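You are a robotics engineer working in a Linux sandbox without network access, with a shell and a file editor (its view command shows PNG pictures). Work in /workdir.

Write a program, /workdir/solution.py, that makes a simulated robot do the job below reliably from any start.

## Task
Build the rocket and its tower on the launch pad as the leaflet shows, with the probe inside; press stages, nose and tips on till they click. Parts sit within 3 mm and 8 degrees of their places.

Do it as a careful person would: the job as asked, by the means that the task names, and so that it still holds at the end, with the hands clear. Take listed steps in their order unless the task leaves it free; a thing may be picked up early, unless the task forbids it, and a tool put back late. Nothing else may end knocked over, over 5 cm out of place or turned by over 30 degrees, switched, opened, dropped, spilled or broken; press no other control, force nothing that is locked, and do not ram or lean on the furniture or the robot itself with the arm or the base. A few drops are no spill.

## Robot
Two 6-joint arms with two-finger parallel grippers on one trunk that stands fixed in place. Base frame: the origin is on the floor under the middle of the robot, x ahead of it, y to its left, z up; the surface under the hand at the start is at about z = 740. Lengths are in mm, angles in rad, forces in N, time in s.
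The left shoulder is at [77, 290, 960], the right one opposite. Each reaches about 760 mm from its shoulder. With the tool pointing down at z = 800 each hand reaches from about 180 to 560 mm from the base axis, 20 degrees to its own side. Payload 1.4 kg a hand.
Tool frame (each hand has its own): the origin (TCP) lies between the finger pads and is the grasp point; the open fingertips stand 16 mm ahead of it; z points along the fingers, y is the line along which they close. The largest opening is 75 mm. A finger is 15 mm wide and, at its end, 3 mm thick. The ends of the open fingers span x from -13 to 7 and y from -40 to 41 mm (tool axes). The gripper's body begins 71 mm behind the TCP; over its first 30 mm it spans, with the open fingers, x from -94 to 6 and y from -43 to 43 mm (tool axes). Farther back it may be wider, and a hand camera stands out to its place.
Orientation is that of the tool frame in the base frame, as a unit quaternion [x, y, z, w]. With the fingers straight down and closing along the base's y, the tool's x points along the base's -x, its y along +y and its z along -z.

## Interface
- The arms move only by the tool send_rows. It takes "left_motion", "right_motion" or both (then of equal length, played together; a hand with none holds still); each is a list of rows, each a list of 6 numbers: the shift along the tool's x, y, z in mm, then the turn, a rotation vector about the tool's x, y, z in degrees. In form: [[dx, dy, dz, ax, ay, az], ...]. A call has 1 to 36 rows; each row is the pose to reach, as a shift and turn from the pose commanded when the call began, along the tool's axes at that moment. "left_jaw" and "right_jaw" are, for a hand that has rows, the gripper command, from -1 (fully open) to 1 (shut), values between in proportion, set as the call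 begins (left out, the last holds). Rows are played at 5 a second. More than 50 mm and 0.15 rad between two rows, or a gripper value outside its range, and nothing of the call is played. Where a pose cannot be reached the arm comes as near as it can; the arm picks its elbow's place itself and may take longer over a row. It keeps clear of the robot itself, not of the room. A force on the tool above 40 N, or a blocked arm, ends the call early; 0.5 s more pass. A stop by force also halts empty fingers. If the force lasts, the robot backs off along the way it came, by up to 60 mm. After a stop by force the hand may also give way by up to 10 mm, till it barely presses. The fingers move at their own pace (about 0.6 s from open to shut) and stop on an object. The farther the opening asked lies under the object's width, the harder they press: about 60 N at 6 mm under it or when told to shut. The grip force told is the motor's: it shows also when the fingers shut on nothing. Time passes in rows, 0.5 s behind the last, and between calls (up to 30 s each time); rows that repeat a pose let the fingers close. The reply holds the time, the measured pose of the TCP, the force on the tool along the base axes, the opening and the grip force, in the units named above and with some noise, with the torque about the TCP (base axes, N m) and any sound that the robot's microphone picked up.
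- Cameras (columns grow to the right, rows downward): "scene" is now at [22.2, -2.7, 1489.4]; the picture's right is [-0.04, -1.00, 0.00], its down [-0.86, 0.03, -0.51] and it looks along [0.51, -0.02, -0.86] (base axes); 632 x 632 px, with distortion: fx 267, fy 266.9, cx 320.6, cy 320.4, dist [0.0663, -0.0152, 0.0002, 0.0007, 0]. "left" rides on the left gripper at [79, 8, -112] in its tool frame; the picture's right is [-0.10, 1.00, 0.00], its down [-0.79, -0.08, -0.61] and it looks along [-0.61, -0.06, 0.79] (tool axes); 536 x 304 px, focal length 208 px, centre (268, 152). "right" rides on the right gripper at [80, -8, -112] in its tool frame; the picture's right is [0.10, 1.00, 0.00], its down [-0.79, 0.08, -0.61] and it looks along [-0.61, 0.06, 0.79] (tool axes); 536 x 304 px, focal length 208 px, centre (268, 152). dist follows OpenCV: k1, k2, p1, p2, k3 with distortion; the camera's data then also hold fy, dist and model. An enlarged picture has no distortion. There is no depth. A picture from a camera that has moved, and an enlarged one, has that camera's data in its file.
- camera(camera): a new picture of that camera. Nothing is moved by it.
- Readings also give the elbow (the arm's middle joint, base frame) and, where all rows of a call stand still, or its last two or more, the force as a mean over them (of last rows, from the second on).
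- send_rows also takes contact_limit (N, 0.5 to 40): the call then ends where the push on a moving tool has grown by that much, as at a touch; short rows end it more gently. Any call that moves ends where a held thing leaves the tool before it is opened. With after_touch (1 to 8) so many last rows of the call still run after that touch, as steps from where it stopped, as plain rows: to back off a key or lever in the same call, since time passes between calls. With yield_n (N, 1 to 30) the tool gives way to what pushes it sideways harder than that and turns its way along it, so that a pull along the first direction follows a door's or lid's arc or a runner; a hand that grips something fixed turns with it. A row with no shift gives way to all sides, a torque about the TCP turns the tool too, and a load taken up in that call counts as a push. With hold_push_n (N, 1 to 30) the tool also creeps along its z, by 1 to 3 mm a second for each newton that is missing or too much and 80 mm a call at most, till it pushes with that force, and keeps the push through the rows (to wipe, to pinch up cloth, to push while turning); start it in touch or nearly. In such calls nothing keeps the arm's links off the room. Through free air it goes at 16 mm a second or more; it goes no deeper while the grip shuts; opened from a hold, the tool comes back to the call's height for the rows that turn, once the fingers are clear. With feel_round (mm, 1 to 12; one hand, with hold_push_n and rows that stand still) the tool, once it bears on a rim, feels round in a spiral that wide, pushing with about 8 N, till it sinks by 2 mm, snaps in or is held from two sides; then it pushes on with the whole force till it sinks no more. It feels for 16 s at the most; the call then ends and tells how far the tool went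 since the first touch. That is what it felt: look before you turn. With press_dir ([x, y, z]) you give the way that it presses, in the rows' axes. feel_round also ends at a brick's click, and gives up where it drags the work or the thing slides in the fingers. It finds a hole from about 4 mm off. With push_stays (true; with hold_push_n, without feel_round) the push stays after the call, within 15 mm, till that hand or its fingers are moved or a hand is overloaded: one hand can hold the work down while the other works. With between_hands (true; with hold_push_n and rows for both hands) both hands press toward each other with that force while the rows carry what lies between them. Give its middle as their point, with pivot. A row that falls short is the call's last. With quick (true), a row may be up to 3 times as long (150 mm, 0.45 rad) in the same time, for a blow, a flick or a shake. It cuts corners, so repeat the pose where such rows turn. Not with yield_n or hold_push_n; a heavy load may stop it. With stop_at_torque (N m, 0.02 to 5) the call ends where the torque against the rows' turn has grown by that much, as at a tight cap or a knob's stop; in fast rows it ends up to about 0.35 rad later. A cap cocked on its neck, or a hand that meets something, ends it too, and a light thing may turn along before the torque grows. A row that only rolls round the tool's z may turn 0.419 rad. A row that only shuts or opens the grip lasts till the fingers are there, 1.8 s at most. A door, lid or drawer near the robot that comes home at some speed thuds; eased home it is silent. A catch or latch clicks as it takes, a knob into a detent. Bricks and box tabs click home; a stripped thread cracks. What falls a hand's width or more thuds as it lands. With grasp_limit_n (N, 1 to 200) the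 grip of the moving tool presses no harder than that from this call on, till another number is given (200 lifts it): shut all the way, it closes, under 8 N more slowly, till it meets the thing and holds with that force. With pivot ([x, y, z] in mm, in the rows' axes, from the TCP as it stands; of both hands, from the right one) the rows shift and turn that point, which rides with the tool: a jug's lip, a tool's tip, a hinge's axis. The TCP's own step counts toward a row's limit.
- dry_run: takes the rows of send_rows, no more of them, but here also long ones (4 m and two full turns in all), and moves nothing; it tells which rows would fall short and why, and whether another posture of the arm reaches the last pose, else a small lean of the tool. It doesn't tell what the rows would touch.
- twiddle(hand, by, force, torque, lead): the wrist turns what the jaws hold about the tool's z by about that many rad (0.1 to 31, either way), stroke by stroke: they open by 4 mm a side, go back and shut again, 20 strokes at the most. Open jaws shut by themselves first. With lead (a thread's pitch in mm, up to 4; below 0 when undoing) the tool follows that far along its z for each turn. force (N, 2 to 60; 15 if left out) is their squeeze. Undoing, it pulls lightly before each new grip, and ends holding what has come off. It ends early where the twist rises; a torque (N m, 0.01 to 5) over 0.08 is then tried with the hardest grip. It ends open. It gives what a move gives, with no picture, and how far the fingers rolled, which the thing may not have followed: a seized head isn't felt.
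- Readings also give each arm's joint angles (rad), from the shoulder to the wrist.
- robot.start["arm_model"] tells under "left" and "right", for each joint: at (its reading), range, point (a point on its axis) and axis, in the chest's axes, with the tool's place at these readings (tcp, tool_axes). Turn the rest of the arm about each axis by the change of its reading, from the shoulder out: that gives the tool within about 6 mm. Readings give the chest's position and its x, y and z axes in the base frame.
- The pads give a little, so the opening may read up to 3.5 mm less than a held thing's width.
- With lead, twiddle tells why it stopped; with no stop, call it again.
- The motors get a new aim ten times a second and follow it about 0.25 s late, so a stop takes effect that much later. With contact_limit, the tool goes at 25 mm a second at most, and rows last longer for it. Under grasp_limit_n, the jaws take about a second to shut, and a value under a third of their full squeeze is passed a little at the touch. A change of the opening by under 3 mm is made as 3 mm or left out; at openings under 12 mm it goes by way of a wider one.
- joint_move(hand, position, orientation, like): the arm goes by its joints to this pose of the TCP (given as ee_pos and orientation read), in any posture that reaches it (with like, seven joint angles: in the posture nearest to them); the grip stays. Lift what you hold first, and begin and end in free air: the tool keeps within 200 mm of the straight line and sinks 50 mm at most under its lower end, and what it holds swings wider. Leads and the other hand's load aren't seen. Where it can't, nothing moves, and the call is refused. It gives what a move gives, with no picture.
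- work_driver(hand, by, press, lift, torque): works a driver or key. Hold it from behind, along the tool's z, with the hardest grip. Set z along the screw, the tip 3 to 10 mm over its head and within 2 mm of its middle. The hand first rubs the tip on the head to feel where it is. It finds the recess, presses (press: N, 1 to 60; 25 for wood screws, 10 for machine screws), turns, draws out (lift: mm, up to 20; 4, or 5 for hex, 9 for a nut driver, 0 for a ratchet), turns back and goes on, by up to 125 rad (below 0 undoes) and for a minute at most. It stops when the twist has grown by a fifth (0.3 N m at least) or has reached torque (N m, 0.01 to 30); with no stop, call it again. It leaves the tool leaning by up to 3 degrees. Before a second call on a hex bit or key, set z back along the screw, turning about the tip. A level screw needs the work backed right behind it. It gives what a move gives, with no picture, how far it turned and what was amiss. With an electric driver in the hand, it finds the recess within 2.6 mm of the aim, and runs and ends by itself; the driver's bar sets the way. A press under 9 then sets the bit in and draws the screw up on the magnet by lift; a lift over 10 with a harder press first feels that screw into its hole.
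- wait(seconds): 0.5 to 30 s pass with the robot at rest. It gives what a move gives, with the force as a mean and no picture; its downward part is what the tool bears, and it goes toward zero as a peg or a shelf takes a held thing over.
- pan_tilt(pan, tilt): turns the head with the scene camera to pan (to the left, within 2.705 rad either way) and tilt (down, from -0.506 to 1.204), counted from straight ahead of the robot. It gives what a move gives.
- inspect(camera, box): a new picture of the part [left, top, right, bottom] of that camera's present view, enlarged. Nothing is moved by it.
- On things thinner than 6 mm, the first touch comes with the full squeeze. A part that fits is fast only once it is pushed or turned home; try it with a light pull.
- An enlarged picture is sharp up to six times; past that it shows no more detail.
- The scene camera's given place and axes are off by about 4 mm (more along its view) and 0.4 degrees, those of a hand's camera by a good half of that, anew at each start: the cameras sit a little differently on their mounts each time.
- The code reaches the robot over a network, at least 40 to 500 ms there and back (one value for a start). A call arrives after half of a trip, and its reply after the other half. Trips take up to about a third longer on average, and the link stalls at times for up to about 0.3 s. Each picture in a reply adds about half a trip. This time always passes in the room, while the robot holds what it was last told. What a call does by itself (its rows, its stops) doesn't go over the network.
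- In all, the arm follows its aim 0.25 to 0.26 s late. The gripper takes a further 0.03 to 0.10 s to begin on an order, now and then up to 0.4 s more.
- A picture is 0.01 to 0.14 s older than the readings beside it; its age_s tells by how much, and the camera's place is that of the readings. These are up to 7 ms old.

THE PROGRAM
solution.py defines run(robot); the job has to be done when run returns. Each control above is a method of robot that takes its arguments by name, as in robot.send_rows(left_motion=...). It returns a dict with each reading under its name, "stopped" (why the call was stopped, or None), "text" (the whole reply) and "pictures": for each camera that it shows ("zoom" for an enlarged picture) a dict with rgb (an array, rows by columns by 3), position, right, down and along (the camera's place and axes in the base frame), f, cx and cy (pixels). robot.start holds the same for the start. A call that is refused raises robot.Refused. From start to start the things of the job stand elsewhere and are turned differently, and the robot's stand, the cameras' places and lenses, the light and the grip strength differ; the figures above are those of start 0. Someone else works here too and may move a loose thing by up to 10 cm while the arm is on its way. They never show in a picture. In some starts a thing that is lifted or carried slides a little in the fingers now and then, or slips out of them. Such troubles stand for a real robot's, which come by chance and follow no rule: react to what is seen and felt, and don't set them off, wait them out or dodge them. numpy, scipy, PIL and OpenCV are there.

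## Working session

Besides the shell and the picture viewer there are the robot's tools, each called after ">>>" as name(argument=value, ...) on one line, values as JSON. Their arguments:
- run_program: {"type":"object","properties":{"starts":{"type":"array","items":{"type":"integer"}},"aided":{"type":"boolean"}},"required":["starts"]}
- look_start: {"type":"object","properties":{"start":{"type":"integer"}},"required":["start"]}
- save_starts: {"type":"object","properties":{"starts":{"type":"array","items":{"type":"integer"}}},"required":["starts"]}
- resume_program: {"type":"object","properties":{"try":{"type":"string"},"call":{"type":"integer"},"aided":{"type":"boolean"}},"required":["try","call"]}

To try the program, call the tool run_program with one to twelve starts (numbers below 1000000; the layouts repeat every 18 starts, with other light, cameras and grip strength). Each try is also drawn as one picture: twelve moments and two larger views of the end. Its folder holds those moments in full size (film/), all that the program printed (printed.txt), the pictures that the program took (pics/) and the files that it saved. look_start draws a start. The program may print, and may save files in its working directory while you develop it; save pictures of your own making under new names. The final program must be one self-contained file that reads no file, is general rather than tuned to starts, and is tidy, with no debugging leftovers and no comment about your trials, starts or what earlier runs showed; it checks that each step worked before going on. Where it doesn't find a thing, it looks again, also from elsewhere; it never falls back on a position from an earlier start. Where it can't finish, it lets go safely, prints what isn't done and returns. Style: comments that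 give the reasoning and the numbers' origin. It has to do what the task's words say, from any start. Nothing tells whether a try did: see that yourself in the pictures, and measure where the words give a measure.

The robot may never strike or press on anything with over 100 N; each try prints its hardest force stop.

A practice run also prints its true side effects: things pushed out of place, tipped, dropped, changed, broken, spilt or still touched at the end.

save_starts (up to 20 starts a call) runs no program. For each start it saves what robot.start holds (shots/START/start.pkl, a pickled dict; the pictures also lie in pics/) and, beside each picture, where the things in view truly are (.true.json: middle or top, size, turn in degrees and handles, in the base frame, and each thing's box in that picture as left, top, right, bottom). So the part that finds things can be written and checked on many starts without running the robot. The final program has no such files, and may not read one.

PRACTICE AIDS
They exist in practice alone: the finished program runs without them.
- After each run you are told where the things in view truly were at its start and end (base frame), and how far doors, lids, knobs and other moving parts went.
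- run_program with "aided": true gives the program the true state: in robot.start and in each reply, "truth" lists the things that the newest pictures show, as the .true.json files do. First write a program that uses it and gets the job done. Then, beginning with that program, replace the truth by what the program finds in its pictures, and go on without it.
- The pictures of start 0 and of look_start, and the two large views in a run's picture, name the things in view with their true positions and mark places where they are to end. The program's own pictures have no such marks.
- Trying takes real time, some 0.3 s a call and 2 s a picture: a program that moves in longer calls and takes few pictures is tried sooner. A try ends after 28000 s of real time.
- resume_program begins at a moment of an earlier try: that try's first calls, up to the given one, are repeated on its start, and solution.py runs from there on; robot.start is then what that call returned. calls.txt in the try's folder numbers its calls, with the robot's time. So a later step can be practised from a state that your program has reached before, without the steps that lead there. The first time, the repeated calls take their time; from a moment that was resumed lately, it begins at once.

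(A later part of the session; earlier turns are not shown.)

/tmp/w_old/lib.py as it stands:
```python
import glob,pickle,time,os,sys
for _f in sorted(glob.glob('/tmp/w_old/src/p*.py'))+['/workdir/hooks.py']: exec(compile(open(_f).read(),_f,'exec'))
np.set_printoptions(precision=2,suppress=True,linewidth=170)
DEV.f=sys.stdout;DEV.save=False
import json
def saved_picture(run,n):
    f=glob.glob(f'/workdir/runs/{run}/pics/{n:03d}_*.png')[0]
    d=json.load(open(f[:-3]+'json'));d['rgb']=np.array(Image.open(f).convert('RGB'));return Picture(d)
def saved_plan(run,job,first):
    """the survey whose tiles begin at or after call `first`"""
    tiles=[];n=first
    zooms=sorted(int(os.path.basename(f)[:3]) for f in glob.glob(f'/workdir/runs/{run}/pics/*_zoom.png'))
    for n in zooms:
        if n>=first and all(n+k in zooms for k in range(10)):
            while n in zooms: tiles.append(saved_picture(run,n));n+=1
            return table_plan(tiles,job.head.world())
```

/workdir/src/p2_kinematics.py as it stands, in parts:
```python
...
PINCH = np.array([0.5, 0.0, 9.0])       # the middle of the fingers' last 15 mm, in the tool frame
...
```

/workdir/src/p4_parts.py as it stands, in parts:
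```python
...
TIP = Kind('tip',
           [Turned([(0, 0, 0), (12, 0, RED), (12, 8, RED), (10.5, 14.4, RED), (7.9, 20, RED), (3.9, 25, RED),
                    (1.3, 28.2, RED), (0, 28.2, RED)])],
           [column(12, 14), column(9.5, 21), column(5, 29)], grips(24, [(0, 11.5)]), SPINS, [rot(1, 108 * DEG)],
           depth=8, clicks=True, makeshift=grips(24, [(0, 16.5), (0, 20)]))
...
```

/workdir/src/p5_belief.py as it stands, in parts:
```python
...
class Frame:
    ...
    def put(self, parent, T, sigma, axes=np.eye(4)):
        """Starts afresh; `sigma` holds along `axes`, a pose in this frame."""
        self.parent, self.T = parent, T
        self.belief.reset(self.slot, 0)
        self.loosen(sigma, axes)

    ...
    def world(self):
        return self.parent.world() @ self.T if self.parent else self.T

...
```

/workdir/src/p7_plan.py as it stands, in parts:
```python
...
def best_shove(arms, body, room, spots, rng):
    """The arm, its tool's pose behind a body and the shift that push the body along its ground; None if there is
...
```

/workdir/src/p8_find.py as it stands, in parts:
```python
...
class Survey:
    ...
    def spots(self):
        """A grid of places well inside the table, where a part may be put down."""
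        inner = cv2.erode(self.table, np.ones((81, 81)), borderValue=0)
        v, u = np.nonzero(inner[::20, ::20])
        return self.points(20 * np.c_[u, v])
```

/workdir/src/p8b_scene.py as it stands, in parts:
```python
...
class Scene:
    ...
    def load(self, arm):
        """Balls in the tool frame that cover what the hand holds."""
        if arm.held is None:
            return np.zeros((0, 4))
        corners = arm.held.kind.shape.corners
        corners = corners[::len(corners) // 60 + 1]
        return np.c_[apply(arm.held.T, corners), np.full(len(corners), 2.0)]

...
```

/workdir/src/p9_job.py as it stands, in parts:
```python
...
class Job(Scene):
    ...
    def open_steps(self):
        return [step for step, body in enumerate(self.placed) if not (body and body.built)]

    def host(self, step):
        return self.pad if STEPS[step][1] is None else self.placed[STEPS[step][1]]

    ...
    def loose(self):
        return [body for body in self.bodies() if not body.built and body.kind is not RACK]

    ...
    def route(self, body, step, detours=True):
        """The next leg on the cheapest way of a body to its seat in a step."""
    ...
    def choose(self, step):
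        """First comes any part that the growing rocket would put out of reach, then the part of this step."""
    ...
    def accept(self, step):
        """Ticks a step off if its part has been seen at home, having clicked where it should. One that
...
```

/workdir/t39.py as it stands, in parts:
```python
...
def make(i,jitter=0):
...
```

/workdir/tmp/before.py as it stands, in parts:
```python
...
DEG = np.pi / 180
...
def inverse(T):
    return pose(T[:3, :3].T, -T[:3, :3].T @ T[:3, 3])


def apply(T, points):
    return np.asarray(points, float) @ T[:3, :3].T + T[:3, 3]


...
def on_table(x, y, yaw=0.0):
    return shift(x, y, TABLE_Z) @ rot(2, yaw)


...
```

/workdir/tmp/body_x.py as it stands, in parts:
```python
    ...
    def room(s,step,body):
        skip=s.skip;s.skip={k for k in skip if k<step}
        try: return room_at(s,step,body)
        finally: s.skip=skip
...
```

View /workdir/tmp/m.png

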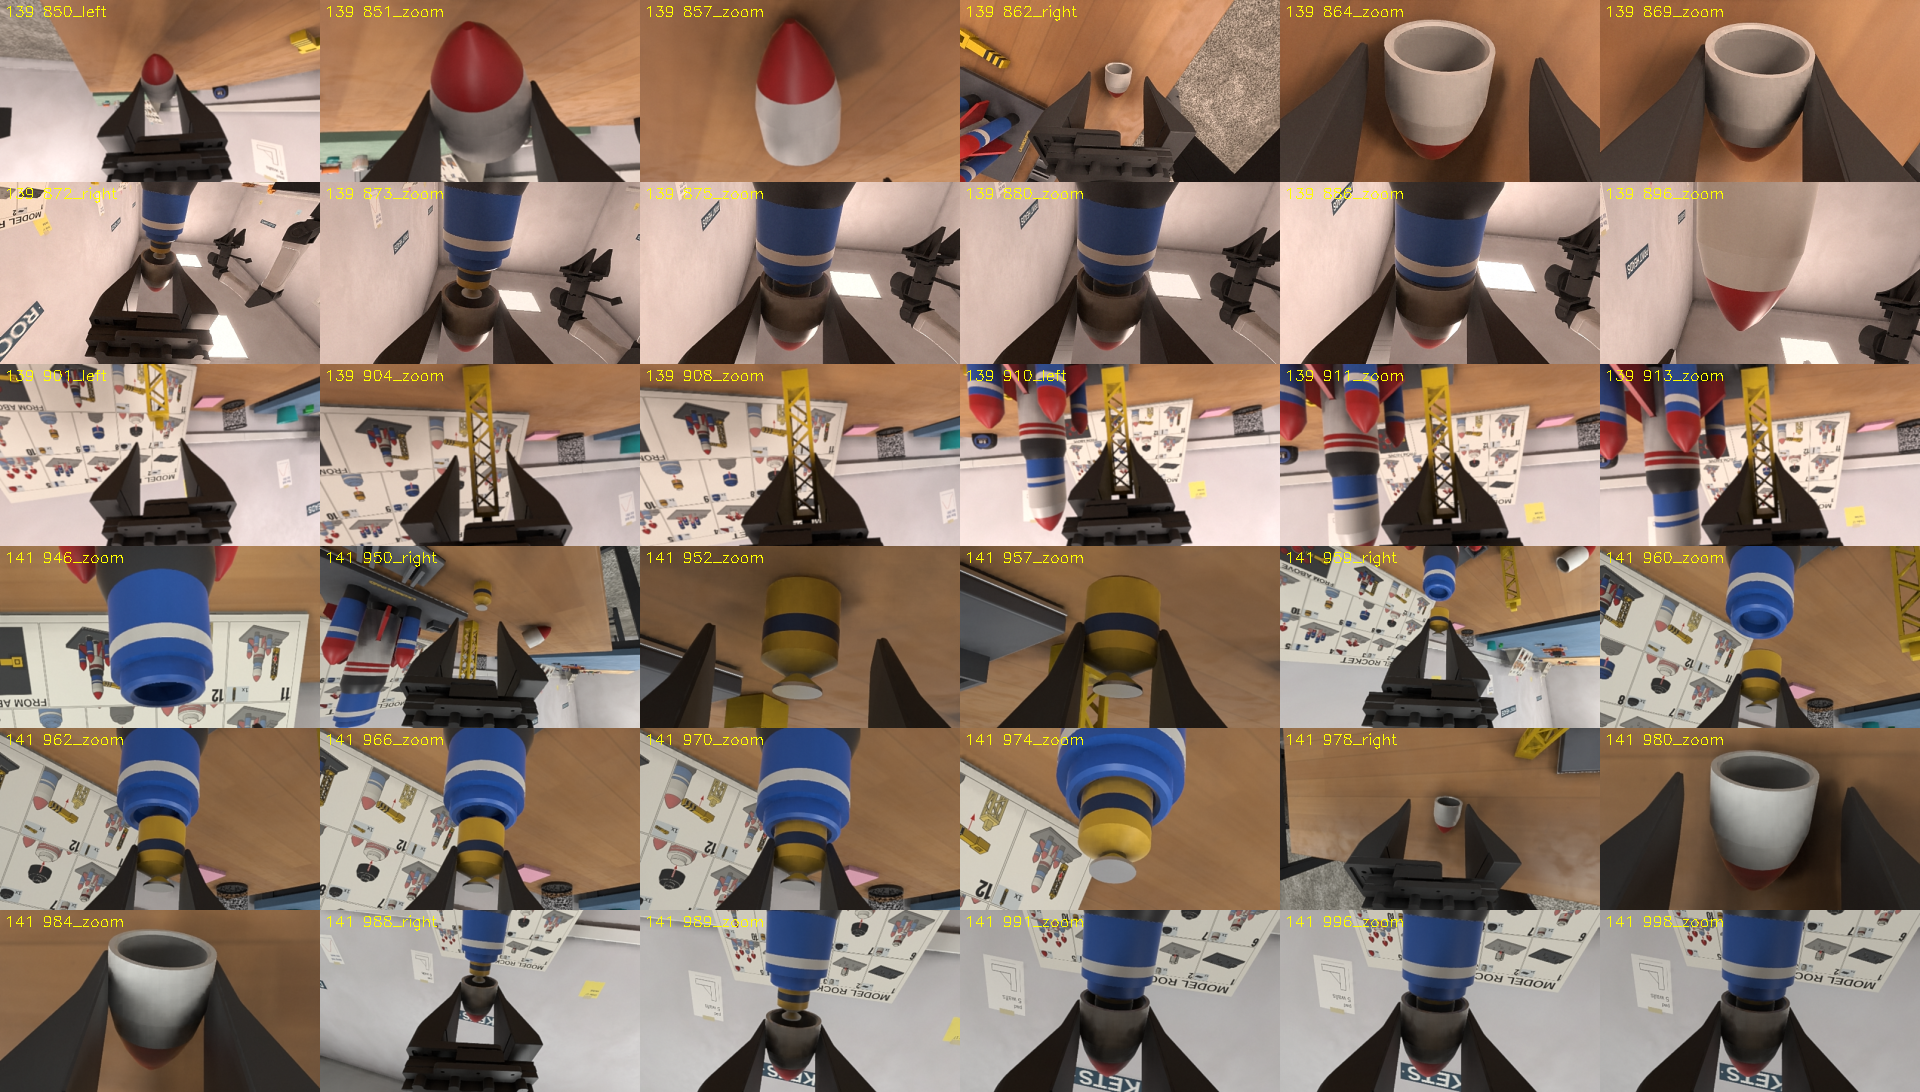

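```bash
cd /workdir; ls -t t*.py | head -8; grep -l best_shove t*.py tmp/*.py; cat t41.py | head -60; cat replay.py | head -60; grep -n "POINTER" -A6 src/p4_parts.py; grep -n "def spots" -A22 src/p8_find.py
```

```text
t41.py
tj.py
t40.py
t39.py
t28.py
t38.py
t37.py
t36.py
tmp/before.py
from lib import *
from tr import trace,joints
run=sys.argv[1]
T=trace(run)
for name in('left','right'):
    side=1 if name=='left' else -1;base=shift(60,300*side,960);rows=[]
    for n,nm,k,r,e in T:
        if nm=='joint_move' and k['hand']==name: rows.append((n,None));continue
        if e and e[0]==name and not r['stopped']:
            q=joints(r,name);aim=e[3][-1];F=forward(q)
            J=adjoint(shift(*-F[:3,3]))@screws(q)
            tau=J[:3].T@np.array(r[name+'_moment'])+J[3:].T@np.array(r[name+'_contact_force'])/1000
            if np.linalg.norm(r[name+'_contact_force'])<8 and q[2]>-.7: rows.append((n,aim,q,tau))
    # fit E in windows
    seg=[]
    def flush():
        if len(seg)<8: return
        A=np.vstack([STIFFNESS[:,None]*np.linalg.inv(screws(a)) for n,a,q,t in seg])
        b=np.concatenate([-t-STIFFNESS*(a-q) for n,a,q,t in seg]);w=np.tile(1/np.array([.3,.3,.2,.1,.03,.03]),len(seg))
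        x=np.linalg.lstsq(A*w[:,None],b*w,rcond=None)[0]
        at=np.mean([forward(a)[:3,3] for n,a,q,t in seg],0)
        print(name,seg[0][0],seg[-1][0],len(seg),'E turn',x[:3]/DEG,'shift at tool',x[3:]+np.cross(x[:3],at),'rms',(b-A@x).reshape(-1,6).std(0))
    for r in rows:
        if r[1] is None: flush();seg=[];print('  resync',r[0]);continue
        seg.append(r)
        if len(seg)>=40: flush();seg=[]
    flush()
"""Replays a try with its own program; records the scene at each picture into runs/RUN/scenes.pkl."""
import sys,os,json,pickle,numpy as np
from PIL import Image
from tr import trace
run=sys.argv[1];D=f'/workdir/runs/{run}'
T=trace(run);start=int(run.split('start')[1])
FILES=sorted((f[:-5] for f in os.listdir(D+'/pics') if f.endswith('json') and not f.startswith('000')),key=lambda f:int(f.split('_')[0]))
def pic(f):
    d=json.load(open(f'{D}/pics/{f}.json'));d['rgb']=np.array(Image.open(f'{D}/pics/{f}.png').convert('RGB'));return d
class End(BaseException): pass
class R:
    class Refused(Exception): pass
    start=pickle.load(open(f'/workdir/shots/{start}/start.pkl','rb'));i=0;truth=None
    def __getattr__(s,name):
        def call(**k):
            if s.i>=len(T): raise End
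            n,nm,kk,r,e=T[s.i];s.i+=1
            if nm!=name: print('diverged',n,nm,name);raise End
            r=dict(r)
            if name in('camera','inspect'):
                key='zoom' if name=='inspect' else k['camera'];s.lastpic=FILES.pop(0);r['pictures']={key:pic(s.lastpic)}
                if name=='inspect' and k['box']!=kk['box']: print('box differs',n,k['box'],kk['box'])
            return r
        return call
os.makedirs(f'/tmp/rp/{run}',exist_ok=True);os.chdir(f'/tmp/rp/{run}')
G={};exec(compile(open(D+'/solution.py').read(),'solution','exec'),G)
r=R();out=[];DEV=G['DEV'];DEV.save=False;old=DEV.observed
def observed(job,p,camera,bodies):
    old(job,p,camera,bodies);arm=camera.parent
    if arm: out.append(dict(n=DEV.n,pic=r.lastpic,cam=camera.world()@p.turn,tool=arm.world(),opening=arm.opening,
        bodies=[(b.kind.name,b.world(),b.built,b is arm.held,getattr(b,'last',None) if b in bodies else None) for b in job.bodies()]))
DEV.observed=observed
try: G['run'](r)
except End: pass
pickle.dump(out,open(D+'/scenes.pkl','wb'));print(run,len(out))
226:POINTER = Kind('spot', [box((-1, 1), (-1, 1), (-3, -2), BLACK)], [column(0, -2)], grips(0, [(0, 0)], range(0, 360, 45)))
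227-
228-# The leaflet, step by step: the part, the step that gave its seat (None: the pad), and its place there.
229-# Of like parts the far ones come first, so that the hand need not reach over the near ones.
230-STEPS = ([(TAIL, None, shift(0, 0, PAD_TOP))]
231-         + [(FIN, 0, QUARTERS[k] @ shift(13.6, 0, 19)) for k in (0, 1, 3, 2)]
232-         + [(BOOSTER, None, shift(*PINS[k], PAD_TOP)) for k in (0, 3, 1, 2)]
281:    def spots(self):
282-        """A grid of places well inside the table, where a part may be put down."""
283-        inner = cv2.erode(self.table, np.ones((81, 81)), borderValue=0)
284-        v, u = np.nonzero(inner[::20, ::20])
285-        return self.points(20 * np.c_[u, v])
286-
287-
```

```bash
cd /workdir && cat src/p4_parts.py
```

```text
# ---------------------------------------------------------------------------
# The parts. Sizes are read off enlarged pictures; each frame has its origin under the part
# as it stands in the rocket, and z up.
# ---------------------------------------------------------------------------

SPINS = [rot(2, a * DEG) for a in range(0, 360, 10)]


def grips(width, points, headings=(0,)):
    """Tool poses that pinch a part at each (x, z), at every lean about the closing line; higher up
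    where the fingertips' corners (7 mm from the pinch each way) would come within 3.5 mm of its foot."""
    return [(shift(x, 0, max(z, 3.5 + 7 * (np.cos(lean) + abs(np.sin(lean))))) @ rot(2, heading * DEG) @ rot(1, -lean)
             @ TOOL_DOWN @ shift(*-PINCH), width)
            for x, z in points for heading in headings for lean in np.arange(-180, 180, 7.5) * DEG]


def side_grips(width, z, ground, points, most, headings=(0, 180)):
    """The same for a part that lies on its side, its axis `ground` mm over the table: they pinch it at
    the level z and at each (x, height over the table), and lean by `most` degrees at most."""
    return [(shift(0, ground * side, z) @ rot(0, 90 * side * DEG) @ G, width) for side in (1, -1)
            for G, _ in grips(width, points, headings) if -G[2, 2] > np.cos((most + 1) * DEG)]


def by_ends(G):
    return abs(G[2, 1]) > 0.5


def column(radius, top, x=0.0, y=0.0, half=(0.0, 0.0)):
    """An upright rounded box that a part fills: what the hand has to keep out of."""
    return (x, y, *half, radius, top)


def distances(points, room):
    """From each point (..., 3) to the nearest of some columns."""
    x, y, yaw, half_x, half_y, radius, top = room.astype(np.float32).T
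    px, py, pz = np.moveaxis(points.astype(np.float32), -1, 0)[..., None]
    dx, dy, c, s = px - x, py - y, np.cos(yaw), np.sin(yaw)
    a, b = np.maximum(np.abs(c * dx + s * dy) - half_x, 0), np.maximum(np.abs(c * dy - s * dx) - half_y, 0)
    a, b = np.maximum(np.sqrt(a * a + b * b) - radius, 0), np.maximum(pz - top, 0)
    return np.sqrt((a * a + b * b).min(-1, initial=1e8))


def stud(radius, z0, z1, colour):
    return [(radius, z0, colour), (radius, z1 - 1, colour), (radius - 1, z1, colour), (0, z1, colour)]


class Kind:
    """One sort of thing. `alike` are the turns after which it is the same; `lying` are its
    poses at rest on its side, and `fallen` those that only a fall leaves. `depth` is how far it slides
    into its seat. `makeshift` holds are good enough to bring it nearer, but not to fit it."""

    def __init__(self, name, solids, columns, holds=(), alike=(np.eye(4),), lying=(), depth=0.0, clicks=False,
                 makeshift=(), fallen=()):
        self.name, self.shape, self.columns = name, Shape(solids), np.array(columns, float)
        holds = [(G, width, sound) for group, sound in ((holds, True), (makeshift, False))
                 for G, width in group if by_ends(G) or self.fits_in_hand(G, width)]
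        self.grips, self.widths, self.sound = (np.array([hold[k] for hold in holds]) for k in range(3))
        self.alike, self.round = np.array(alike), alike is SPINS
        self.depth, self.clicks = depth, clicks
        self.height = self.shape.corners[:, 2].max()
        self.rests = [np.eye(4)] + [self.resting(R) for R in lying]
        self.rests_after_fall = self.rests + [self.resting(R) for R in fallen]

    def resting(self, R):
        return shift(*-apply(R, self.shape.centre)[:2], -apply(R, self.shape.corners)[:, 2].min()) @ R

    def teeter(self):
        """For a round part: the pose on its rim from which it just drops onto its foot, and the pose that it then has.
        It is tilted by 7 degrees less than would bring its middle over the rim."""
        rim = self.columns[0, 4]
        tilt = rot(1, np.arctan2(rim, self.height / 2) - 7 * DEG)
        return self.resting(tilt), self.resting(tilt) @ shift(rim, 0, 0) @ inverse(tilt) @ shift(-rim, 0, 0)

    def yaws(self, rest):
        """The turns on the table, 15 degrees apart, that differ for one way to rest."""
        return np.arange(0, 360 // len(self.alike) if abs(rest[2, 2]) > 0.99 else 360, 15) * DEG

    def fits_in_hand(self, G, width):
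        """Do only the fingers' inner faces touch the part?"""
        centres, radii = hand_balls(G[None], width + 1)
        gaps = distances(centres[0], self.room(np.eye(4))) - radii
        return ((gaps > np.where(np.arange(len(radii)) < 2 * len(FINGER_BALLS), 0, 5))
                | (centres[0, :, 2] < -radii - 5)).all()

    def nearest(self, T, goal):
        """T, turned by that one of the like turns which brings it nearest to `goal`."""
        return T @ self.alike[np.trace((inverse(goal) @ T @ self.alike)[:, :3, :3], axis1=1, axis2=2).argmax()]

    def room(self, T):
        """The columns that it fills at a pose, as (x, y, yaw, half length, half width, radius, top)."""
        if T[2, 2] > 0.97:
            c = self.columns
            return np.c_[apply(T, c[:, [0, 1, 5]])[:, :2], np.full(len(c), yaw_of(T)), c[:, 2:5], c[:, 5] + T[2, 3]]
        heading = np.arctan2(T[1, 2], T[0, 2])
        corners = apply(rot(2, -heading) @ T, self.shape.corners)
        low, high = corners.min(0), corners.max(0)
        return np.array([[*apply(rot(2, heading), (low + high) / 2)[:2], heading, *(high - low)[:2] / 2, 0, high[2]]])


class Assembly:
    """Things that stand on one another, as one upright kind with one shape."""
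    rests, alike, yaws = [np.eye(4)], [np.eye(4)], Kind.yaws

    def __init__(self, things):
        self.things, self.shape = things, self
        self.corners = np.vstack([apply(T, shape.corners) for shape, T in things])
        self.centre = (self.corners.min(0) + self.corners.max(0)) / 2
        self.radius = np.linalg.norm(self.corners - self.centre, axis=1).max() + 0.5

    def edges(self, eye):
        edges = [(shape.edges(apply(inverse(T), eye)), T) for shape, T in self.things]
        return (np.vstack([apply(T, points) for (points, _), T in edges]),
                np.vstack([along @ T[:3, :3].T for (_, along), T in edges]))

    def hit(self, eye, rays):
        hits = [(shape.hit(apply(inverse(T), eye), rays @ T[:3, :3]), T) for shape, T in self.things]
        return first_hit([(t, normal @ T[:3, :3].T, colour) for (t, normal, colour), T in hits])


def tail_solids():
    """A nozzle, a core with the stud, and four sectors whose lips form the T-slots."""
    solids = [Turned([(0, 0, 0), (18.7, 0, BLACK), (13, 15, BLACK), (24, 15, WHITE), (24, 20, WHITE),
                      (12.7, 20, WHITE)] + stud(12.7, 59.5, 68, WHITE)[1:]),
              prism([apply(Q, (13.1, y, 0))[:2] for Q in QUARTERS for y in (-4.4, 4.4)], (20, 59.5), WHITE)]
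    arc = np.linspace(np.arcsin(4.4 / 24), np.arccos(4.4 / 24), 12)
    for Q in QUARTERS:
        solids.append(prism([*(24 * np.c_[np.cos(arc), np.sin(arc)]), (13.1, 4.4), (4.4, 13.1)], (20, 59.5), WHITE, Q))
        solids += [prism([(20.4, 2.4 * s), (23.9, 2.4 * s), (23.6, 4.4 * s), (20.4, 4.4 * s)], (20, 58), WHITE, Q)
                   for s in (-1, 1)]
        solids.append(box((23.5, 23.8), (-2.4, 2.4), (20, 58), GREY, Q))    # the dark inside, seen between the lips
    return solids


PAD_TOP = 12.3
PINS = [apply(Q, (33.23, 33.23, 0))[:2] for Q in QUARTERS]
SOCKET_Y = 90.0
RACK_TOP = 6.0
RACK_ROWS = (-54, -18, 18, 54)
RACK_SLOTS = [shift(-23, y, RACK_TOP) for y in RACK_ROWS]
ON_SIDE, ON_HEAD = [rot(1, 90 * DEG)], [rot(0, np.pi)]

PAD = Kind('pad',
           [box((-73.6, 73.6), (-73.6, 111.7), (1.5, PAD_TOP), SLATE),
            box((-73.6, 73.6), (-73.6, 111.7), (0, 1.5), UNKNOWN), square_post(5.85, PAD_TOP, 25.6, 1, SLATE)]
           + [Turned([(0, PAD_TOP, 0)] + stud(3.75, PAD_TOP, 30, SLATE), pin) for pin in PINS]
           + [box((12.25, 16.8), (-16.8, 16.8), (PAD_TOP, 25), SLATE, shift(0, SOCKET_Y, 0) @ Q) for Q in QUARTERS],
           [column(0, PAD_TOP, 0, 19, (74, 93)), column(0, 26, half=(6, 6)), column(0, 25, 0, SOCKET_Y, (17, 17))]
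           + [column(4, 30, *pin) for pin in PINS])
RACK = Kind('rack',
            [box((-25.3, 26.3), (-72, 72), (0, RACK_TOP), GREY)]
            + [box((-11.4, 22.5), (y + 2.7 * s, y + 6.4 * s), (RACK_TOP, 16), GREY)
               for y in RACK_ROWS for s in (-1, 1)],
            [column(0, RACK_TOP, half=(26, 72))] + [column(0, 16, 5.5, y, (17, 6.4)) for y in RACK_ROWS])
TAIL = Kind('tail', tail_solids(), [column(24, 60), column(13, 68)],
            grips(48, [(0, 38)], (25, 35, 45, 55, 65)), QUARTERS, [rot(1, 90 * DEG) @ rot(2, 45 * DEG)], depth=13.6,
            makeshift=side_grips(68, 34, 24, [(0, 24)], 45), fallen=ON_HEAD)
FIN = Kind('fin',
           [box((0, 5.9), (-4, 4), (0, 39), RED),
            Block([(x, y, z) for x, z in ((5.9, 0), (46, 0), (46, 13), (11, 39), (5.9, 39))
                   for y in (-2.05, 2.05)], RED)],
           [column(0, 39, 3, 0, (3, 4))]
           + [column(0, top, x, 0, (5, 2)) for x, top in ((11, 39), (21, 35), (31, 28), (41, 20))],
           grips(4.1, [(22, 23), (28, 22), (33, 21.5)], (0, 180)),
           lying=[rot(0, 90 * side * DEG) @ rot(2, -2.8 * side * DEG) for side in (1, -1)], depth=40,
           # Lying flat, it offers only its edges: the ends of its thick root, or the root's back and the blade's tip.
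           makeshift=side_grips(39, 19.5, 4, [(3, 0)], 30) + side_grips(46, 6.5, 3, [(23, 0)], 15, (90, 270)),
           fallen=[rot(1, -90 * DEG)])
BOOSTER = Kind('booster',
               [Turned([(0, 0, 0), (10.9, 0, BLACK), (11, 18.8, BLACK), (12, 18.8, BLUE), (12, 53.9, BLUE),
                        (12, 59.1, WHITE), (12, 66, BLUE)] + stud(7.5, 66, 74, BLUE))],
               [column(12, 66), column(7.5, 74)], grips(24, [(0, 46), (0, 56)]), SPINS, ON_SIDE, depth=18)
TIP = Kind('tip',
           [Turned([(0, 0, 0), (12, 0, RED), (12, 8, RED), (10.5, 14.4, RED), (7.9, 20, RED), (3.9, 25, RED),
                    (1.3, 28.2, RED), (0, 28.2, RED)])],
           [column(12, 14), column(9.5, 21), column(5, 29)], grips(24, [(0, 11.5)]), SPINS, [rot(1, 108 * DEG)],
           depth=8, clicks=True, makeshift=grips(24, [(0, 16.5), (0, 20)]))
LOWER_TANK = Kind('lower tank',
                  [Turned([(0, 0, 0), (24, 0, WHITE), (24, 30, WHITE), (24, 35, RED), (24, 37, WHITE),
                           (24, 42, RED), (24, 46, WHITE)] + stud(14.9, 46, 55, WHITE))],
                  [column(24, 46), column(15, 55)], grips(48, [(0, 22), (0, 32)]), SPINS, ON_SIDE,
                  depth=8.5, clicks=True, makeshift=side_grips(55, 27.5, 24, [(0, 24)], 0), fallen=ON_HEAD)
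COLLAR = Kind('collar',
              [Turned([(0, 9, 0), (15.2, 9, BLACK), (15.2, 0, BLACK), (24, 0, BLACK), (24, 8, BLACK), (20, 22, BLACK)]
                      + stud(8.9, 22, 31, BLACK))],
              [column(24, 14), column(22, 22), column(9, 31)], grips(48, [(0, 11.5)]), SPINS, [rot(1, 142 * DEG)],
              depth=9, clicks=True, fallen=ON_HEAD + [rot(1, 106 * DEG)])
UPPER_TANK = Kind('upper tank',
                  [Turned([(0, 0, 0), (20, 0, BLUE), (20, 19.9, BLUE), (20, 25.1, WHITE), (20, 30, BLUE)]
                          + stud(16.5, 30, 38, BLUE)[:3]
                          + [(12.4, 38, BLUE), (11.4, 37, BLUE), (11.4, 30, BLUE), (0, 30, BLUE)])],
                  [column(20, 30), column(16.6, 38)], grips(40, [(0, 15)]), SPINS, ON_SIDE, depth=9, clicks=True,
                  fallen=ON_HEAD)
PROBE = Kind('probe',
             [Turned([(0, 0, 0), (11, 0, GOLD), (11, 11.45, GOLD), (11, 16.5, NAVY), (11, 21.5, GOLD),
                      (3.5, 25.5, GLINT), (6.9, 29.5, GLINT), (7, 30.7, SILVER), (0, 30.7, SILVER)])],
             [column(11, 23), column(7, 31)], grips(22, [(0, 20), (0, 13)]), SPINS, ON_SIDE, depth=8)
NOSE = Kind('nose',
            [Turned([(0, 34, 0), (13.5, 34, UNKNOWN), (17, 21, GREY), (17, 1.3, GREY), (18.4, 0, WHITE), (20, 0, WHITE),
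                     (20, 22, WHITE), (16.9, 34.1, WHITE), (12.8, 42.7, RED), (8.4, 50.2, RED),
                     (2, 57, RED), (0, 57, RED)])],
            [column(20, 30), column(17, 41), column(11, 52), column(5, 57)], grips(40, [(0, 13)]), SPINS,
            [rot(1, 104.5 * DEG), rot(1, 114 * DEG)], depth=8, clicks=True)
TOWER = Kind('tower',
             [box((-12, 12), (-12, 12), (0, 11), YELLOW), box((-12, 12), (-12, 12), (135, 140), YELLOW),
              square_post(5, 140, 154, 1.3, YELLOW), box((-11.5, 11.5), (-11.5, 11.5), (11, 135), UNKNOWN)]
             + [box((10, 12), (10, 12), (11, 135), YELLOW, Q) for Q in QUARTERS],
             [column(0, 140, half=(12, 12)), column(0, 154, half=(5, 5))], grips(24, [(0, 85), (0, 102)]), QUARTERS,
             ON_SIDE, depth=13, makeshift=grips(24, [(0, 15), (0, 50), (0, 128)]))
TOWER_ARM = Kind('tower arm',
                 [box((5.35, 11), (-11, 11), (0, 12.45), YELLOW, Q) for Q in QUARTERS]
                 + [box((11, 66.1), (-6.85, 6.85), (0, 12), YELLOW)]
                 + [box((x, x + 5.05), (-7.1, 7.1), (1.3, 12.25), BLACK) for x in (38.25, 48.3, 58.35)],
                 [column(0, 13, half=(11, 11)), column(0, 12.3, 38.5, 0, (27.5, 7))],
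                 grips(22, [(0, 11.5)], (0, 180)) + grips(14, [(26, 11.5), (45, 11.5)], (0, 180)),
                 lying=[rot(0, 90 * side * DEG) @ rot(2, -4.3 * side * DEG) for side in (1, -1)], depth=14,
                 makeshift=grips(32, [(0, 11.5), (30, 11.5), (52, 11.5)], (-30, 30, 150, 210))
                 + side_grips(12, 6, 9, [(20, 0), (56, 0)], 45)
                 + [(shift(0, 0, 12) @ rot(0, np.pi) @ G, width)
                    for G, width in grips(14, [(20, 0), (56, 0)], (0, 180))],
                 fallen=ON_HEAD)

# Open fingers on either side of the finished tower. Leaning by 75 degrees or more, they pass 10 mm under its arm.
ASTRIDE = Kind('tower', TOWER.shape.solids, TOWER.columns,
               [(G, width) for G, width in grips(38, [(-5, 98)]) if G[0, 2] > 0.94 and -0.3 < G[2, 2] < 0.01])
# Shut fingers that point at a spot on the ground, at every lean and turn: for pushing a part along.
POINTER = Kind('spot', [box((-1, 1), (-1, 1), (-3, -2), BLACK)], [column(0, -2)], grips(0, [(0, 0)], range(0, 360, 45)))

# The leaflet, step by step: the part, the step that gave its seat (None: the pad), and its place there.
# Of like parts the far ones come first, so that the hand need not reach over the near ones.
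STEPS = ([(TAIL, None, shift(0, 0, PAD_TOP))]
         + [(FIN, 0, QUARTERS[k] @ shift(13.6, 0, 19)) for k in (0, 1, 3, 2)]
         + [(BOOSTER, None, shift(*PINS[k], PAD_TOP)) for k in (0, 3, 1, 2)]
         + [(TIP, 5 + k, shift(0, 0, 66)) for k in range(4)]
         + [(LOWER_TANK, 0, shift(0, 0, 59.7)), (COLLAR, 13, shift(0, 0, 46)), (UPPER_TANK, 14, shift(0, 0, 22)),
            (PROBE, 15, shift(0, 0, 30)), (NOSE, 15, shift(0, 0, 30)), (TOWER, None, shift(0, SOCKET_Y, PAD_TOP)),
            (TOWER_ARM, 18, shift(0, 0, 140) @ rot(2, -90 * DEG))])
```

```bash
cd /workdir && ls -d runs/*start{17,35,53,71,89,107,125} 2>/dev/null; cat dev.py | head -120; cat lib.py; cat t39.py | head -50
```

```text
runs/015_start35
runs/025_start17
runs/029_start53
runs/038_start71
runs/039_start71
runs/040_start89
runs/045_start107
runs/060_start125
import sys; sys.path.insert(0,'/workdir')
import numpy as np, time, pickle, os
from kin import *
np.set_printoptions(precision=2,suppress=True,linewidth=170)
class Arm:
    def __init__(s,robot,name):
        s.robot=robot;s.name=name;s.r=robot.start;s.side=SIDE[name];s.log=[]
        s.p,s.R=s.read(robot.start)
    def read(s,r): return np.array(r[s.name+'_ee_pos']),Rot.from_quat(r[s.name+'_orientation']).as_matrix()
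    def u(s): return unify(s.r[s.name+'_joint angles'],s.side)
    def torows(s,poses): return [[float(x) for x in list(s.R.T@(p-s.p))+list(np.degrees(logR(s.R.T@R)))] for p,R in poses]
    def line(s,p,R,step=40,ang=0.13):
        d=np.array(p)-s.p;w=logR(s.R.T@R)
        n=max(1,int(np.ceil(max(np.linalg.norm(d)/step,np.linalg.norm(w)/ang))))
        return [(s.p+d*k/n,s.R@rv(w*k/n)) for k in range(1,n+1)]
    def jline(s,u1):
        u0=ik(s.p,s.R,s.side)
        for n in range(1,37):
            ps=[fk(u0+(u1-u0)*k/n,s.side) for k in range(n+1)]
            if all(np.linalg.norm(a[0]-b[0])<45 and np.linalg.norm(logR(a[1].T@b[1]))<0.14 for a,b in zip(ps,ps[1:])): break
        return ps[1:]
    def play(s,poses,jaw=None,quiet=False,**kw):
        a={s.name+'_motion':s.torows(poses)}
        if jaw is not None: a[s.name+'_jaw']=jaw
        r=s.robot.send_rows(**a,**kw); s.r=r
        s.p,s.R=poses[-1]
        pm,Rm=s.read(r)
        s.log.append((poses,{k:v for k,v in r.items() if k not in('pictures','truth')}))
        if not quiet: print(s.name,'t',r['clock'],'cmd',s.p,'err',pm-s.p,np.degrees(logR(Rm@s.R.T)),'F',r[s.name+'_contact_force'],'w',r[s.name+'_gripper_width'],r[s.name+'_finger_force'],r['stopped'],[l for l in r['text'].split('\n') if not l.startswith(('left','right','chest','head','clock'))])
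        return r
    def go(s,p,R=None,jaw=None,step=40,hold=0,**kw):
        if R is None: R=s.R
        ps=s.line(p,R,step)
        return s.play(ps+[ps[-1]]*hold,jaw,**kw)
    def goj(s,u,hold=0,**kw):
        ps=s.jline(np.array(u))
        return s.play(ps+[ps[-1]]*hold,**kw)
def proj(c,P):
    d=np.atleast_2d(P)-c['position'];x=d@c['right']/(d@c['along']);y=d@c['down']/(d@c['along'])
    if 'dist' in c:
        k1,k2,p1,p2,k3=c['dist'];r2=x*x+y*y;g=1+k1*r2+k2*r2*r2+k3*r2**3
        x,y=x*g+2*p1*x*y+p2*(r2+2*x*x),y*g+p1*(r2+2*y*y)+2*p2*x*y
    return np.stack([c['cx']+c['f']*x,c['cy']+c.get('fy',c['f'])*y],-1)
import glob,pickle,time,os,sys
for _f in sorted(glob.glob('/workdir/src/p*.py'))+['/workdir/hooks.py']: exec(compile(open(_f).read(),_f,'exec'))
np.set_printoptions(precision=2,suppress=True,linewidth=170)
DEV.f=sys.stdout;DEV.save=False
import json
def saved_picture(run,n):
    f=glob.glob(f'/workdir/runs/{run}/pics/{n:03d}_*.png')[0]
    d=json.load(open(f[:-3]+'json'));d['rgb']=np.array(Image.open(f).convert('RGB'));return Picture(d)
def saved_plan(run,job,first):
    """the survey whose tiles begin at or after call `first`"""
    tiles=[];n=first
    zooms=sorted(int(os.path.basename(f)[:3]) for f in glob.glob(f'/workdir/runs/{run}/pics/*_zoom.png'))
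    for n in zooms:
        if n>=first and all(n+k in zooms for k in range(10)):
            while n in zooms: tiles.append(saved_picture(run,n));n+=1
            return table_plan(tiles,job.head.world())
"""Plays Job.choose on the saved layouts without a robot."""
from lib import *
def make(i,jitter=0):
    F,C,spots=pickle.load(open(f'tiles/found{i}.pkl','rb'));st=pickle.load(open(f'shots/{i}/start.pkl','rb'))
    job=Job(type('R',(),dict(start=st)));job.clutter,job.spots=C,spots;rng=np.random.default_rng(jitter)
    for n,T in F:
        b=next(b for b in job.stock if b.lost and b.kind.name==n)
        b.T=on_table(*T[:2,3],yaw_of(T)) if n=='tower arm' else T;b.lost=False
    if jitter:
        for a in job.arms: a.errors[0]=rng.normal(size=6)*np.array([1,1,1,2,2,2])*DEG
    return job
def lean(tool): return round(np.degrees(np.arctan2(-tool[2,0],-tool[2,2])))
def play(job,verbose=False):
    out=[];n=0
    while (steps:=job.open_steps()) and n<40:
        step=steps[0];r=job.choose(step);n+=1
        if r is None or np.isinf(r.cost): out.append('STUCK '+STEPS[step][0].name);break
        b=r.body;t0=b.world()@r.grip;T=r.target.T@r.turn;t1=T@r.grip
        txt='%d:%s %.0f%s%d>%d%s'%(step,b.kind.name[:4]+b.kind.name[-1],r.cost,r.arm.name[0].upper(),lean(t0),lean(t1),'' if r.target.seat else '@%d,%d'%tuple(T[:2,3]))+(' s%d'%r.short if r.short>12 else '')+('' if r.sound else '*')
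        if r.target.seat:
            b.put(job.host(step),inverse(job.host(step).world())@r.target.T,np.zeros(6)+1e-3);b.clicked=True
            if not job.accept(step): txt+='(wrong)'
        else: b.put(None,T,np.zeros(6)+1e-3)
        if verbose or r.cost>7 or not r.target.seat or r.short>12 or (b.kind.clicks and lean(t1)>46): out.append(txt)
    return out
if __name__=='__main__':
    for a in sys.argv[1:]:
        i,_,j=a.partition('.');t=time.time();out=play(make(int(i),int(j or 0)));print(a,'%.0fs'%(time.time()-t),'; '.join(out),flush=True)
```

View /workdir/runs/062_start143/pics/611_zoom.png

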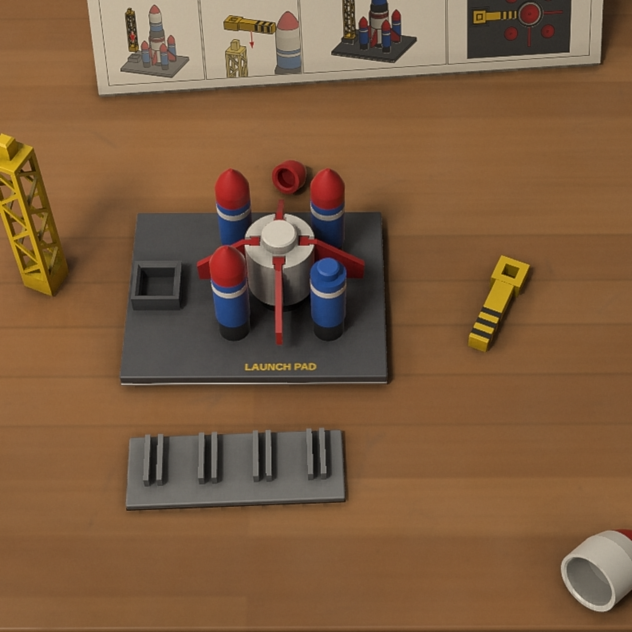

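```bash
cd /workdir && cat > t42.py <<'P'
"""Scene of a layout, built up to a step, with one part lying somewhere."""
from t39 import *
def upto(i,stop):
    job=make(i)
    while (step:=job.open_steps()[0])<stop:
        r=job.choose(step);b=r.body
        if r.target.seat:
            b.put(job.host(step),inverse(job.host(step).world())@r.target.T,np.zeros(6)+1e-3);b.clicked=True;job.accept(step)
        else: b.put(None,r.target.T@r.turn,np.zeros(6)+1e-3)
    return job
if __name__=='__main__':
    j=json.load(open('runs/062_start143/pics/611_zoom.json'))
    R=np.array([j['right'],j['down'],j['along']]);p=np.array(j['position'])
    for u,z in(((289,177),751),((385,212),752.3),((137,213),752.3)):
        d=R.T@np.r_[(np.array(u)-[j['cx'],j['cy']])/j['f'],1];print(p+d*(z-p[2])/d[2])
    job=upto(17,12)
    print(job.pad.world()[:3,3],job.spots.min(0),job.spots.max(0));print(job.clutter)
    tip=[b for b in job.loose() if b.kind is TIP][0];print(tip.world()[:3,3])
    for x,y,yaw in((675,22,-20),(675,22,20),(665,22,-20),(690,22,-20)):
        tip.put(None,on_table(x,y,yaw*DEG)@TIP.rests[1],np.zeros(6)+1e-3);tip.fallen=True
        t=time.time();r=job.route(tip,12);w=best_shove(job.arms,tip,job.room(tip),job.spots,job.rng)
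        print(x,y,yaw,r.cost,w and (w[0].name,apply(w[1],PINCH),w[1][:3,2],w[2]),time.time()-t)
P
python3 t42.py; sed -n 1,120p src/p2_kinematics.py
```

```text
[664.85  23.9  751.  ]
[629.03 -48.92 752.3 ]
[628.39 137.82 752.3 ]
[563.53  33.32 740.01] [ 349.5 -540.5  740. ] [829.5 659.5 740. ]
[[ 816.94 -225.03   -1.11    3.35   10.      0.    785.  ]
 [ 827.68 -219.66   -1.11    3.35   10.      0.    850.  ]
 [ 843.78 -211.61   -1.11    3.35   10.      0.    940.  ]
 [ 866.14 -200.43   -1.11    3.35   10.      0.   1090.  ]
 [ 810.98 -145.32   -1.5    80.69   10.      0.    785.  ]
 [ 822.95 -144.5    -1.5    80.69   10.      0.    850.  ]
 [ 840.91 -143.27   -1.5    80.69   10.      0.    940.  ]
 [ 865.85 -141.57   -1.5    80.69   10.      0.   1090.  ]
 [ 816.05  -63.82   -2.55   18.03   10.      0.    785.  ]
 [ 822.7   -73.81   -2.55   18.03   10.      0.    850.  ]
 [ 832.69  -88.78   -2.55   18.03   10.      0.    940.  ]
 [ 846.56 -109.58   -2.55   18.03   10.      0.   1090.  ]
 [ 810.87  -21.78   -0.4    16.81   10.      0.    785.  ]
 [ 815.51  -10.71   -0.4    16.81   10.      0.    850.  ]
 [ 822.47    5.89   -0.4    16.81   10.      0.    940.  ]
 [ 832.14   28.94   -0.4    16.81   10.      0.   1090.  ]
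 [ 793.98   83.2    -1.5   107.26   10.      0.    785.  ]
 [ 805.95   84.04   -1.5   107.26   10.      0.    850.  ]
 [ 823.9    85.3    -1.5   107.26   10.      0.    940.  ]
 [ 848.84   87.04   -1.5   107.26   10.      0.   1090.  ]]
[ 687.09 -117.37  740.  ]
675 22 -20 inf None 3.721127986907959
675 22 20 inf None 3.6673755645751953
665 22 -20 inf None 3.3399710655212402
690 22 -20 inf None 4.148008108139038
# ---------------------------------------------------------------------------
# The arm: robot.start["arm_model"] in closed form. The joints q are the heading, three pitch
# joints, the wrist's roll and its twist; poses are in the frame of the first joint.
# ---------------------------------------------------------------------------

Q_MIN = np.array([-2.0, -1.5, -1.25, -3.1, -1.53, -2.05])   # the elbow stays 5 degrees from straight
Q_MAX = np.array([2.0, 2.05, 1.48, -0.075, 1.53, 2.05])
AXES = (2, 1, 1, 1, 0, 2)
LINKS = np.array([(20, 0, 0), (0, 0, 264), (245, 0, 60), (0, 0, -74), (0, 0, 0), (-44, 0, -166.3)], float)
FULL_OPENING = 75.0
TOOL_DOWN = np.diag([-1.0, 1.0, -1.0, 1.0])
PINCH = np.array([0.5, 0.0, 9.0])       # the middle of the fingers' last 15 mm, in the tool frame


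def joint_frames(q):
    """For joints (..., 6): the frames (..., 7, 4, 4) of the six joints and of the tool."""
    q = np.asarray(q, float)
    frames = np.empty(q.shape[:-1] + (7, 4, 4))
    T = np.broadcast_to(np.eye(4), q.shape[:-1] + (4, 4)).copy()
    for k, axis in enumerate(AXES):
        i, j = (axis + 1) % 3, (axis + 2) % 3
        c, s = np.cos(q[..., k, None]), np.sin(q[..., k, None])
        T[..., i], T[..., j] = c * T[..., i] + s * T[..., j], c * T[..., j] - s * T[..., i]
        frames[..., k, :, :] = T
        T[..., :3, 3] += T[..., :3, :3] @ LINKS[k]
    frames[..., 6, :, :] = T @ TOOL_DOWN
    return frames


def forward(q):
    return joint_frames(q)[..., 6, :, :]


def backward(T):
    """Joints for tool poses (..., 4, 4), elbow up; NaN where the arm is too short."""
    R = T[..., :3, :3] * np.diag(TOOL_DOWN)[:3]
    wrist = T[..., :3, 3] - R @ LINKS[5]
    heading = np.arctan2(wrist[..., 1], wrist[..., 0])
    c, s = np.cos(heading)[..., None], np.sin(heading)[..., None]
    ahead, aside = c * R[..., 0, :] + s * R[..., 1, :], c * R[..., 1, :] - s * R[..., 0, :]
    pitch = np.arctan2(ahead[..., 2], R[..., 2, 2])
    x = np.hypot(wrist[..., 0], wrist[..., 1]) - LINKS[0, 0] - LINKS[3, 2] * np.sin(pitch)
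    z = wrist[..., 2] - LINKS[3, 2] * np.cos(pitch)
    upper, fore = np.linalg.norm(LINKS[1:3], axis=1)
    with np.errstate(invalid='ignore'):
        bend = np.arccos((x * x + z * z - upper ** 2 - fore ** 2) / (2 * upper * fore))
    shoulder = np.arctan2(x, z) - np.arctan2(fore * np.sin(bend), upper + fore * np.cos(bend))
    elbow = bend - np.arctan2(LINKS[2, 0], LINKS[2, 2])
    return np.stack([heading, shoulder, elbow, pitch - shoulder - elbow,
                     -np.arcsin(np.clip(aside[..., 2], -1, 1)), np.arctan2(aside[..., 0], aside[..., 1])], -1)


def screws(q):
    """The twist (6 x 6, one column a joint) that each joint gives the tool."""
    frames = joint_frames(q)
    axes = frames[range(6), :3, AXES]
    return np.vstack([axes.T, np.cross(frames[:6, :3, 3], axes).T])


def gravity_torques(q):
    """About what each joint carries (N m), with half a kilogram to a kilogram and a half a link."""
    frames = joint_frames(q)
    places = frames[:, :3, 3]
    centres = np.vstack([(places[:4] + places[1:5]) / 2, places[4], apply(frames[6], (-40, 0, -100))])
    weights = 9.81 * np.array([0, 1.5, 1.0, 0.5, 0.4, 0.75])
    loads = np.c_[-centres[:, 1], centres[:, 0], np.zeros((6, 3)), -np.ones(6)] * weights[:, None]
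    return (screws(q).T * np.cumsum(loads[::-1], 0)[::-1]).sum(1) / 1000


def finger_back(z):
    """A finger is a wedge: straight at x = 7 on the camera's side, slanting on the other."""
    return np.interp(z, (-51, -39, 16), (-94, -60, -6))


def finger_thickness(z):
    return np.interp(z, (-60, 16), (27, 3))


def finger_balls():
    """Balls (x, y from the inner face, z, radius) that fill a finger."""
    balls = []
    for z, n in ((14.5, 3), (9, 4), (3, 4), (-4, 4), (-12, 4), (-21, 4), (-31, 4), (-43, 4), (-57, 5)):
        r = finger_thickness(z) / 2
        balls += [(x, r, z, r) for x in np.linspace(7.5 - 0.8 * r, finger_back(z) + 0.8 * r, n)]
    return np.array(balls)


FINGER_BALLS = finger_balls()
# The gripper's plate and motors, and the camera on its stalk (tool frame).
HAND_BALLS = np.array([(x, y, -80, 17) for x in (-4, -28, -52, -76) for y in (-30, 0, 30)]
                      + [(-46, 0, z, 34) for z in (-108, -138, -166)] + [(-70, 0, -98, 22)]
                      + [(x, 0, -115, 10) for x in (8, 26, 44, 62)] + [(83, 0, -120, 15)]
                      + [(x, y, z, 3) for x, z in ((99, -121), (88, -107)) for y in (-16, 0, 16)], float)
# Balls along the links: (joint frame, x, y, z, radius).
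LINK_BALLS = np.array([(3, 0, 0, 0, 48), (3, 0, 0, -45, 42), (3, 45, 0, -74, 38), (3, 80, 0, -74, 38)]
                      + [(2, x, 0, 60, 42) for x in (0, 50, 100, 150, 200)]
                      + [(1, 0, 0, z, 46) for z in (0, 60, 120, 180, 264)], float)


def hand_balls(tool, opening):
    """Centres (n, m, 3) and radii (m) of the balls that fill the hand at n tool poses."""
    local = np.zeros((len(tool), 2, len(FINGER_BALLS), 3)) + FINGER_BALLS[:, :3]
    local[..., 1] = (local[..., 1] + np.reshape(opening, (-1, 1, 1)) / 2) * [[1], [-1]]
    local = np.concatenate([local.reshape(len(tool), -1, 3), np.tile(HAND_BALLS[:, :3], (len(tool), 1, 1))], 1)
    return (local @ tool[:, :3, :3].transpose(0, 2, 1) + tool[:, None, :3, 3],
            np.r_[FINGER_BALLS[:, 3], FINGER_BALLS[:, 3], HAND_BALLS[:, 3]])


def link_balls(shoulder, q):
    frames = (shoulder @ joint_frames(q))[:, LINK_BALLS[:, 0].astype(int)]
    return np.einsum('nmij,mj->nmi', frames[..., :3, :3], LINK_BALLS[:, 1:4]) + frames[..., :3, 3], LINK_BALLS[:, 4]


FINGER_SHAPES = [Shape([Block([(x, side * y, z) for z in (16, -50) for x in (7.3, finger_back(max(z, -39)))
                               for y in (0, finger_thickness(z))], RUBBER),
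                        box((-94, 8), (0, side * 28), (-66, -44), UNKNOWN)]) for side in (1, -1)]
CROSSBAR_SHAPE = Shape([box((-155, 155), (-470, 470), (TABLE_Z, 865), UNKNOWN)])    # the robot's own, in the base frame
PALM_SHAPE = Shape([box((-94, 13), (-75, 75), (-90, -58), UNKNOWN)])
```

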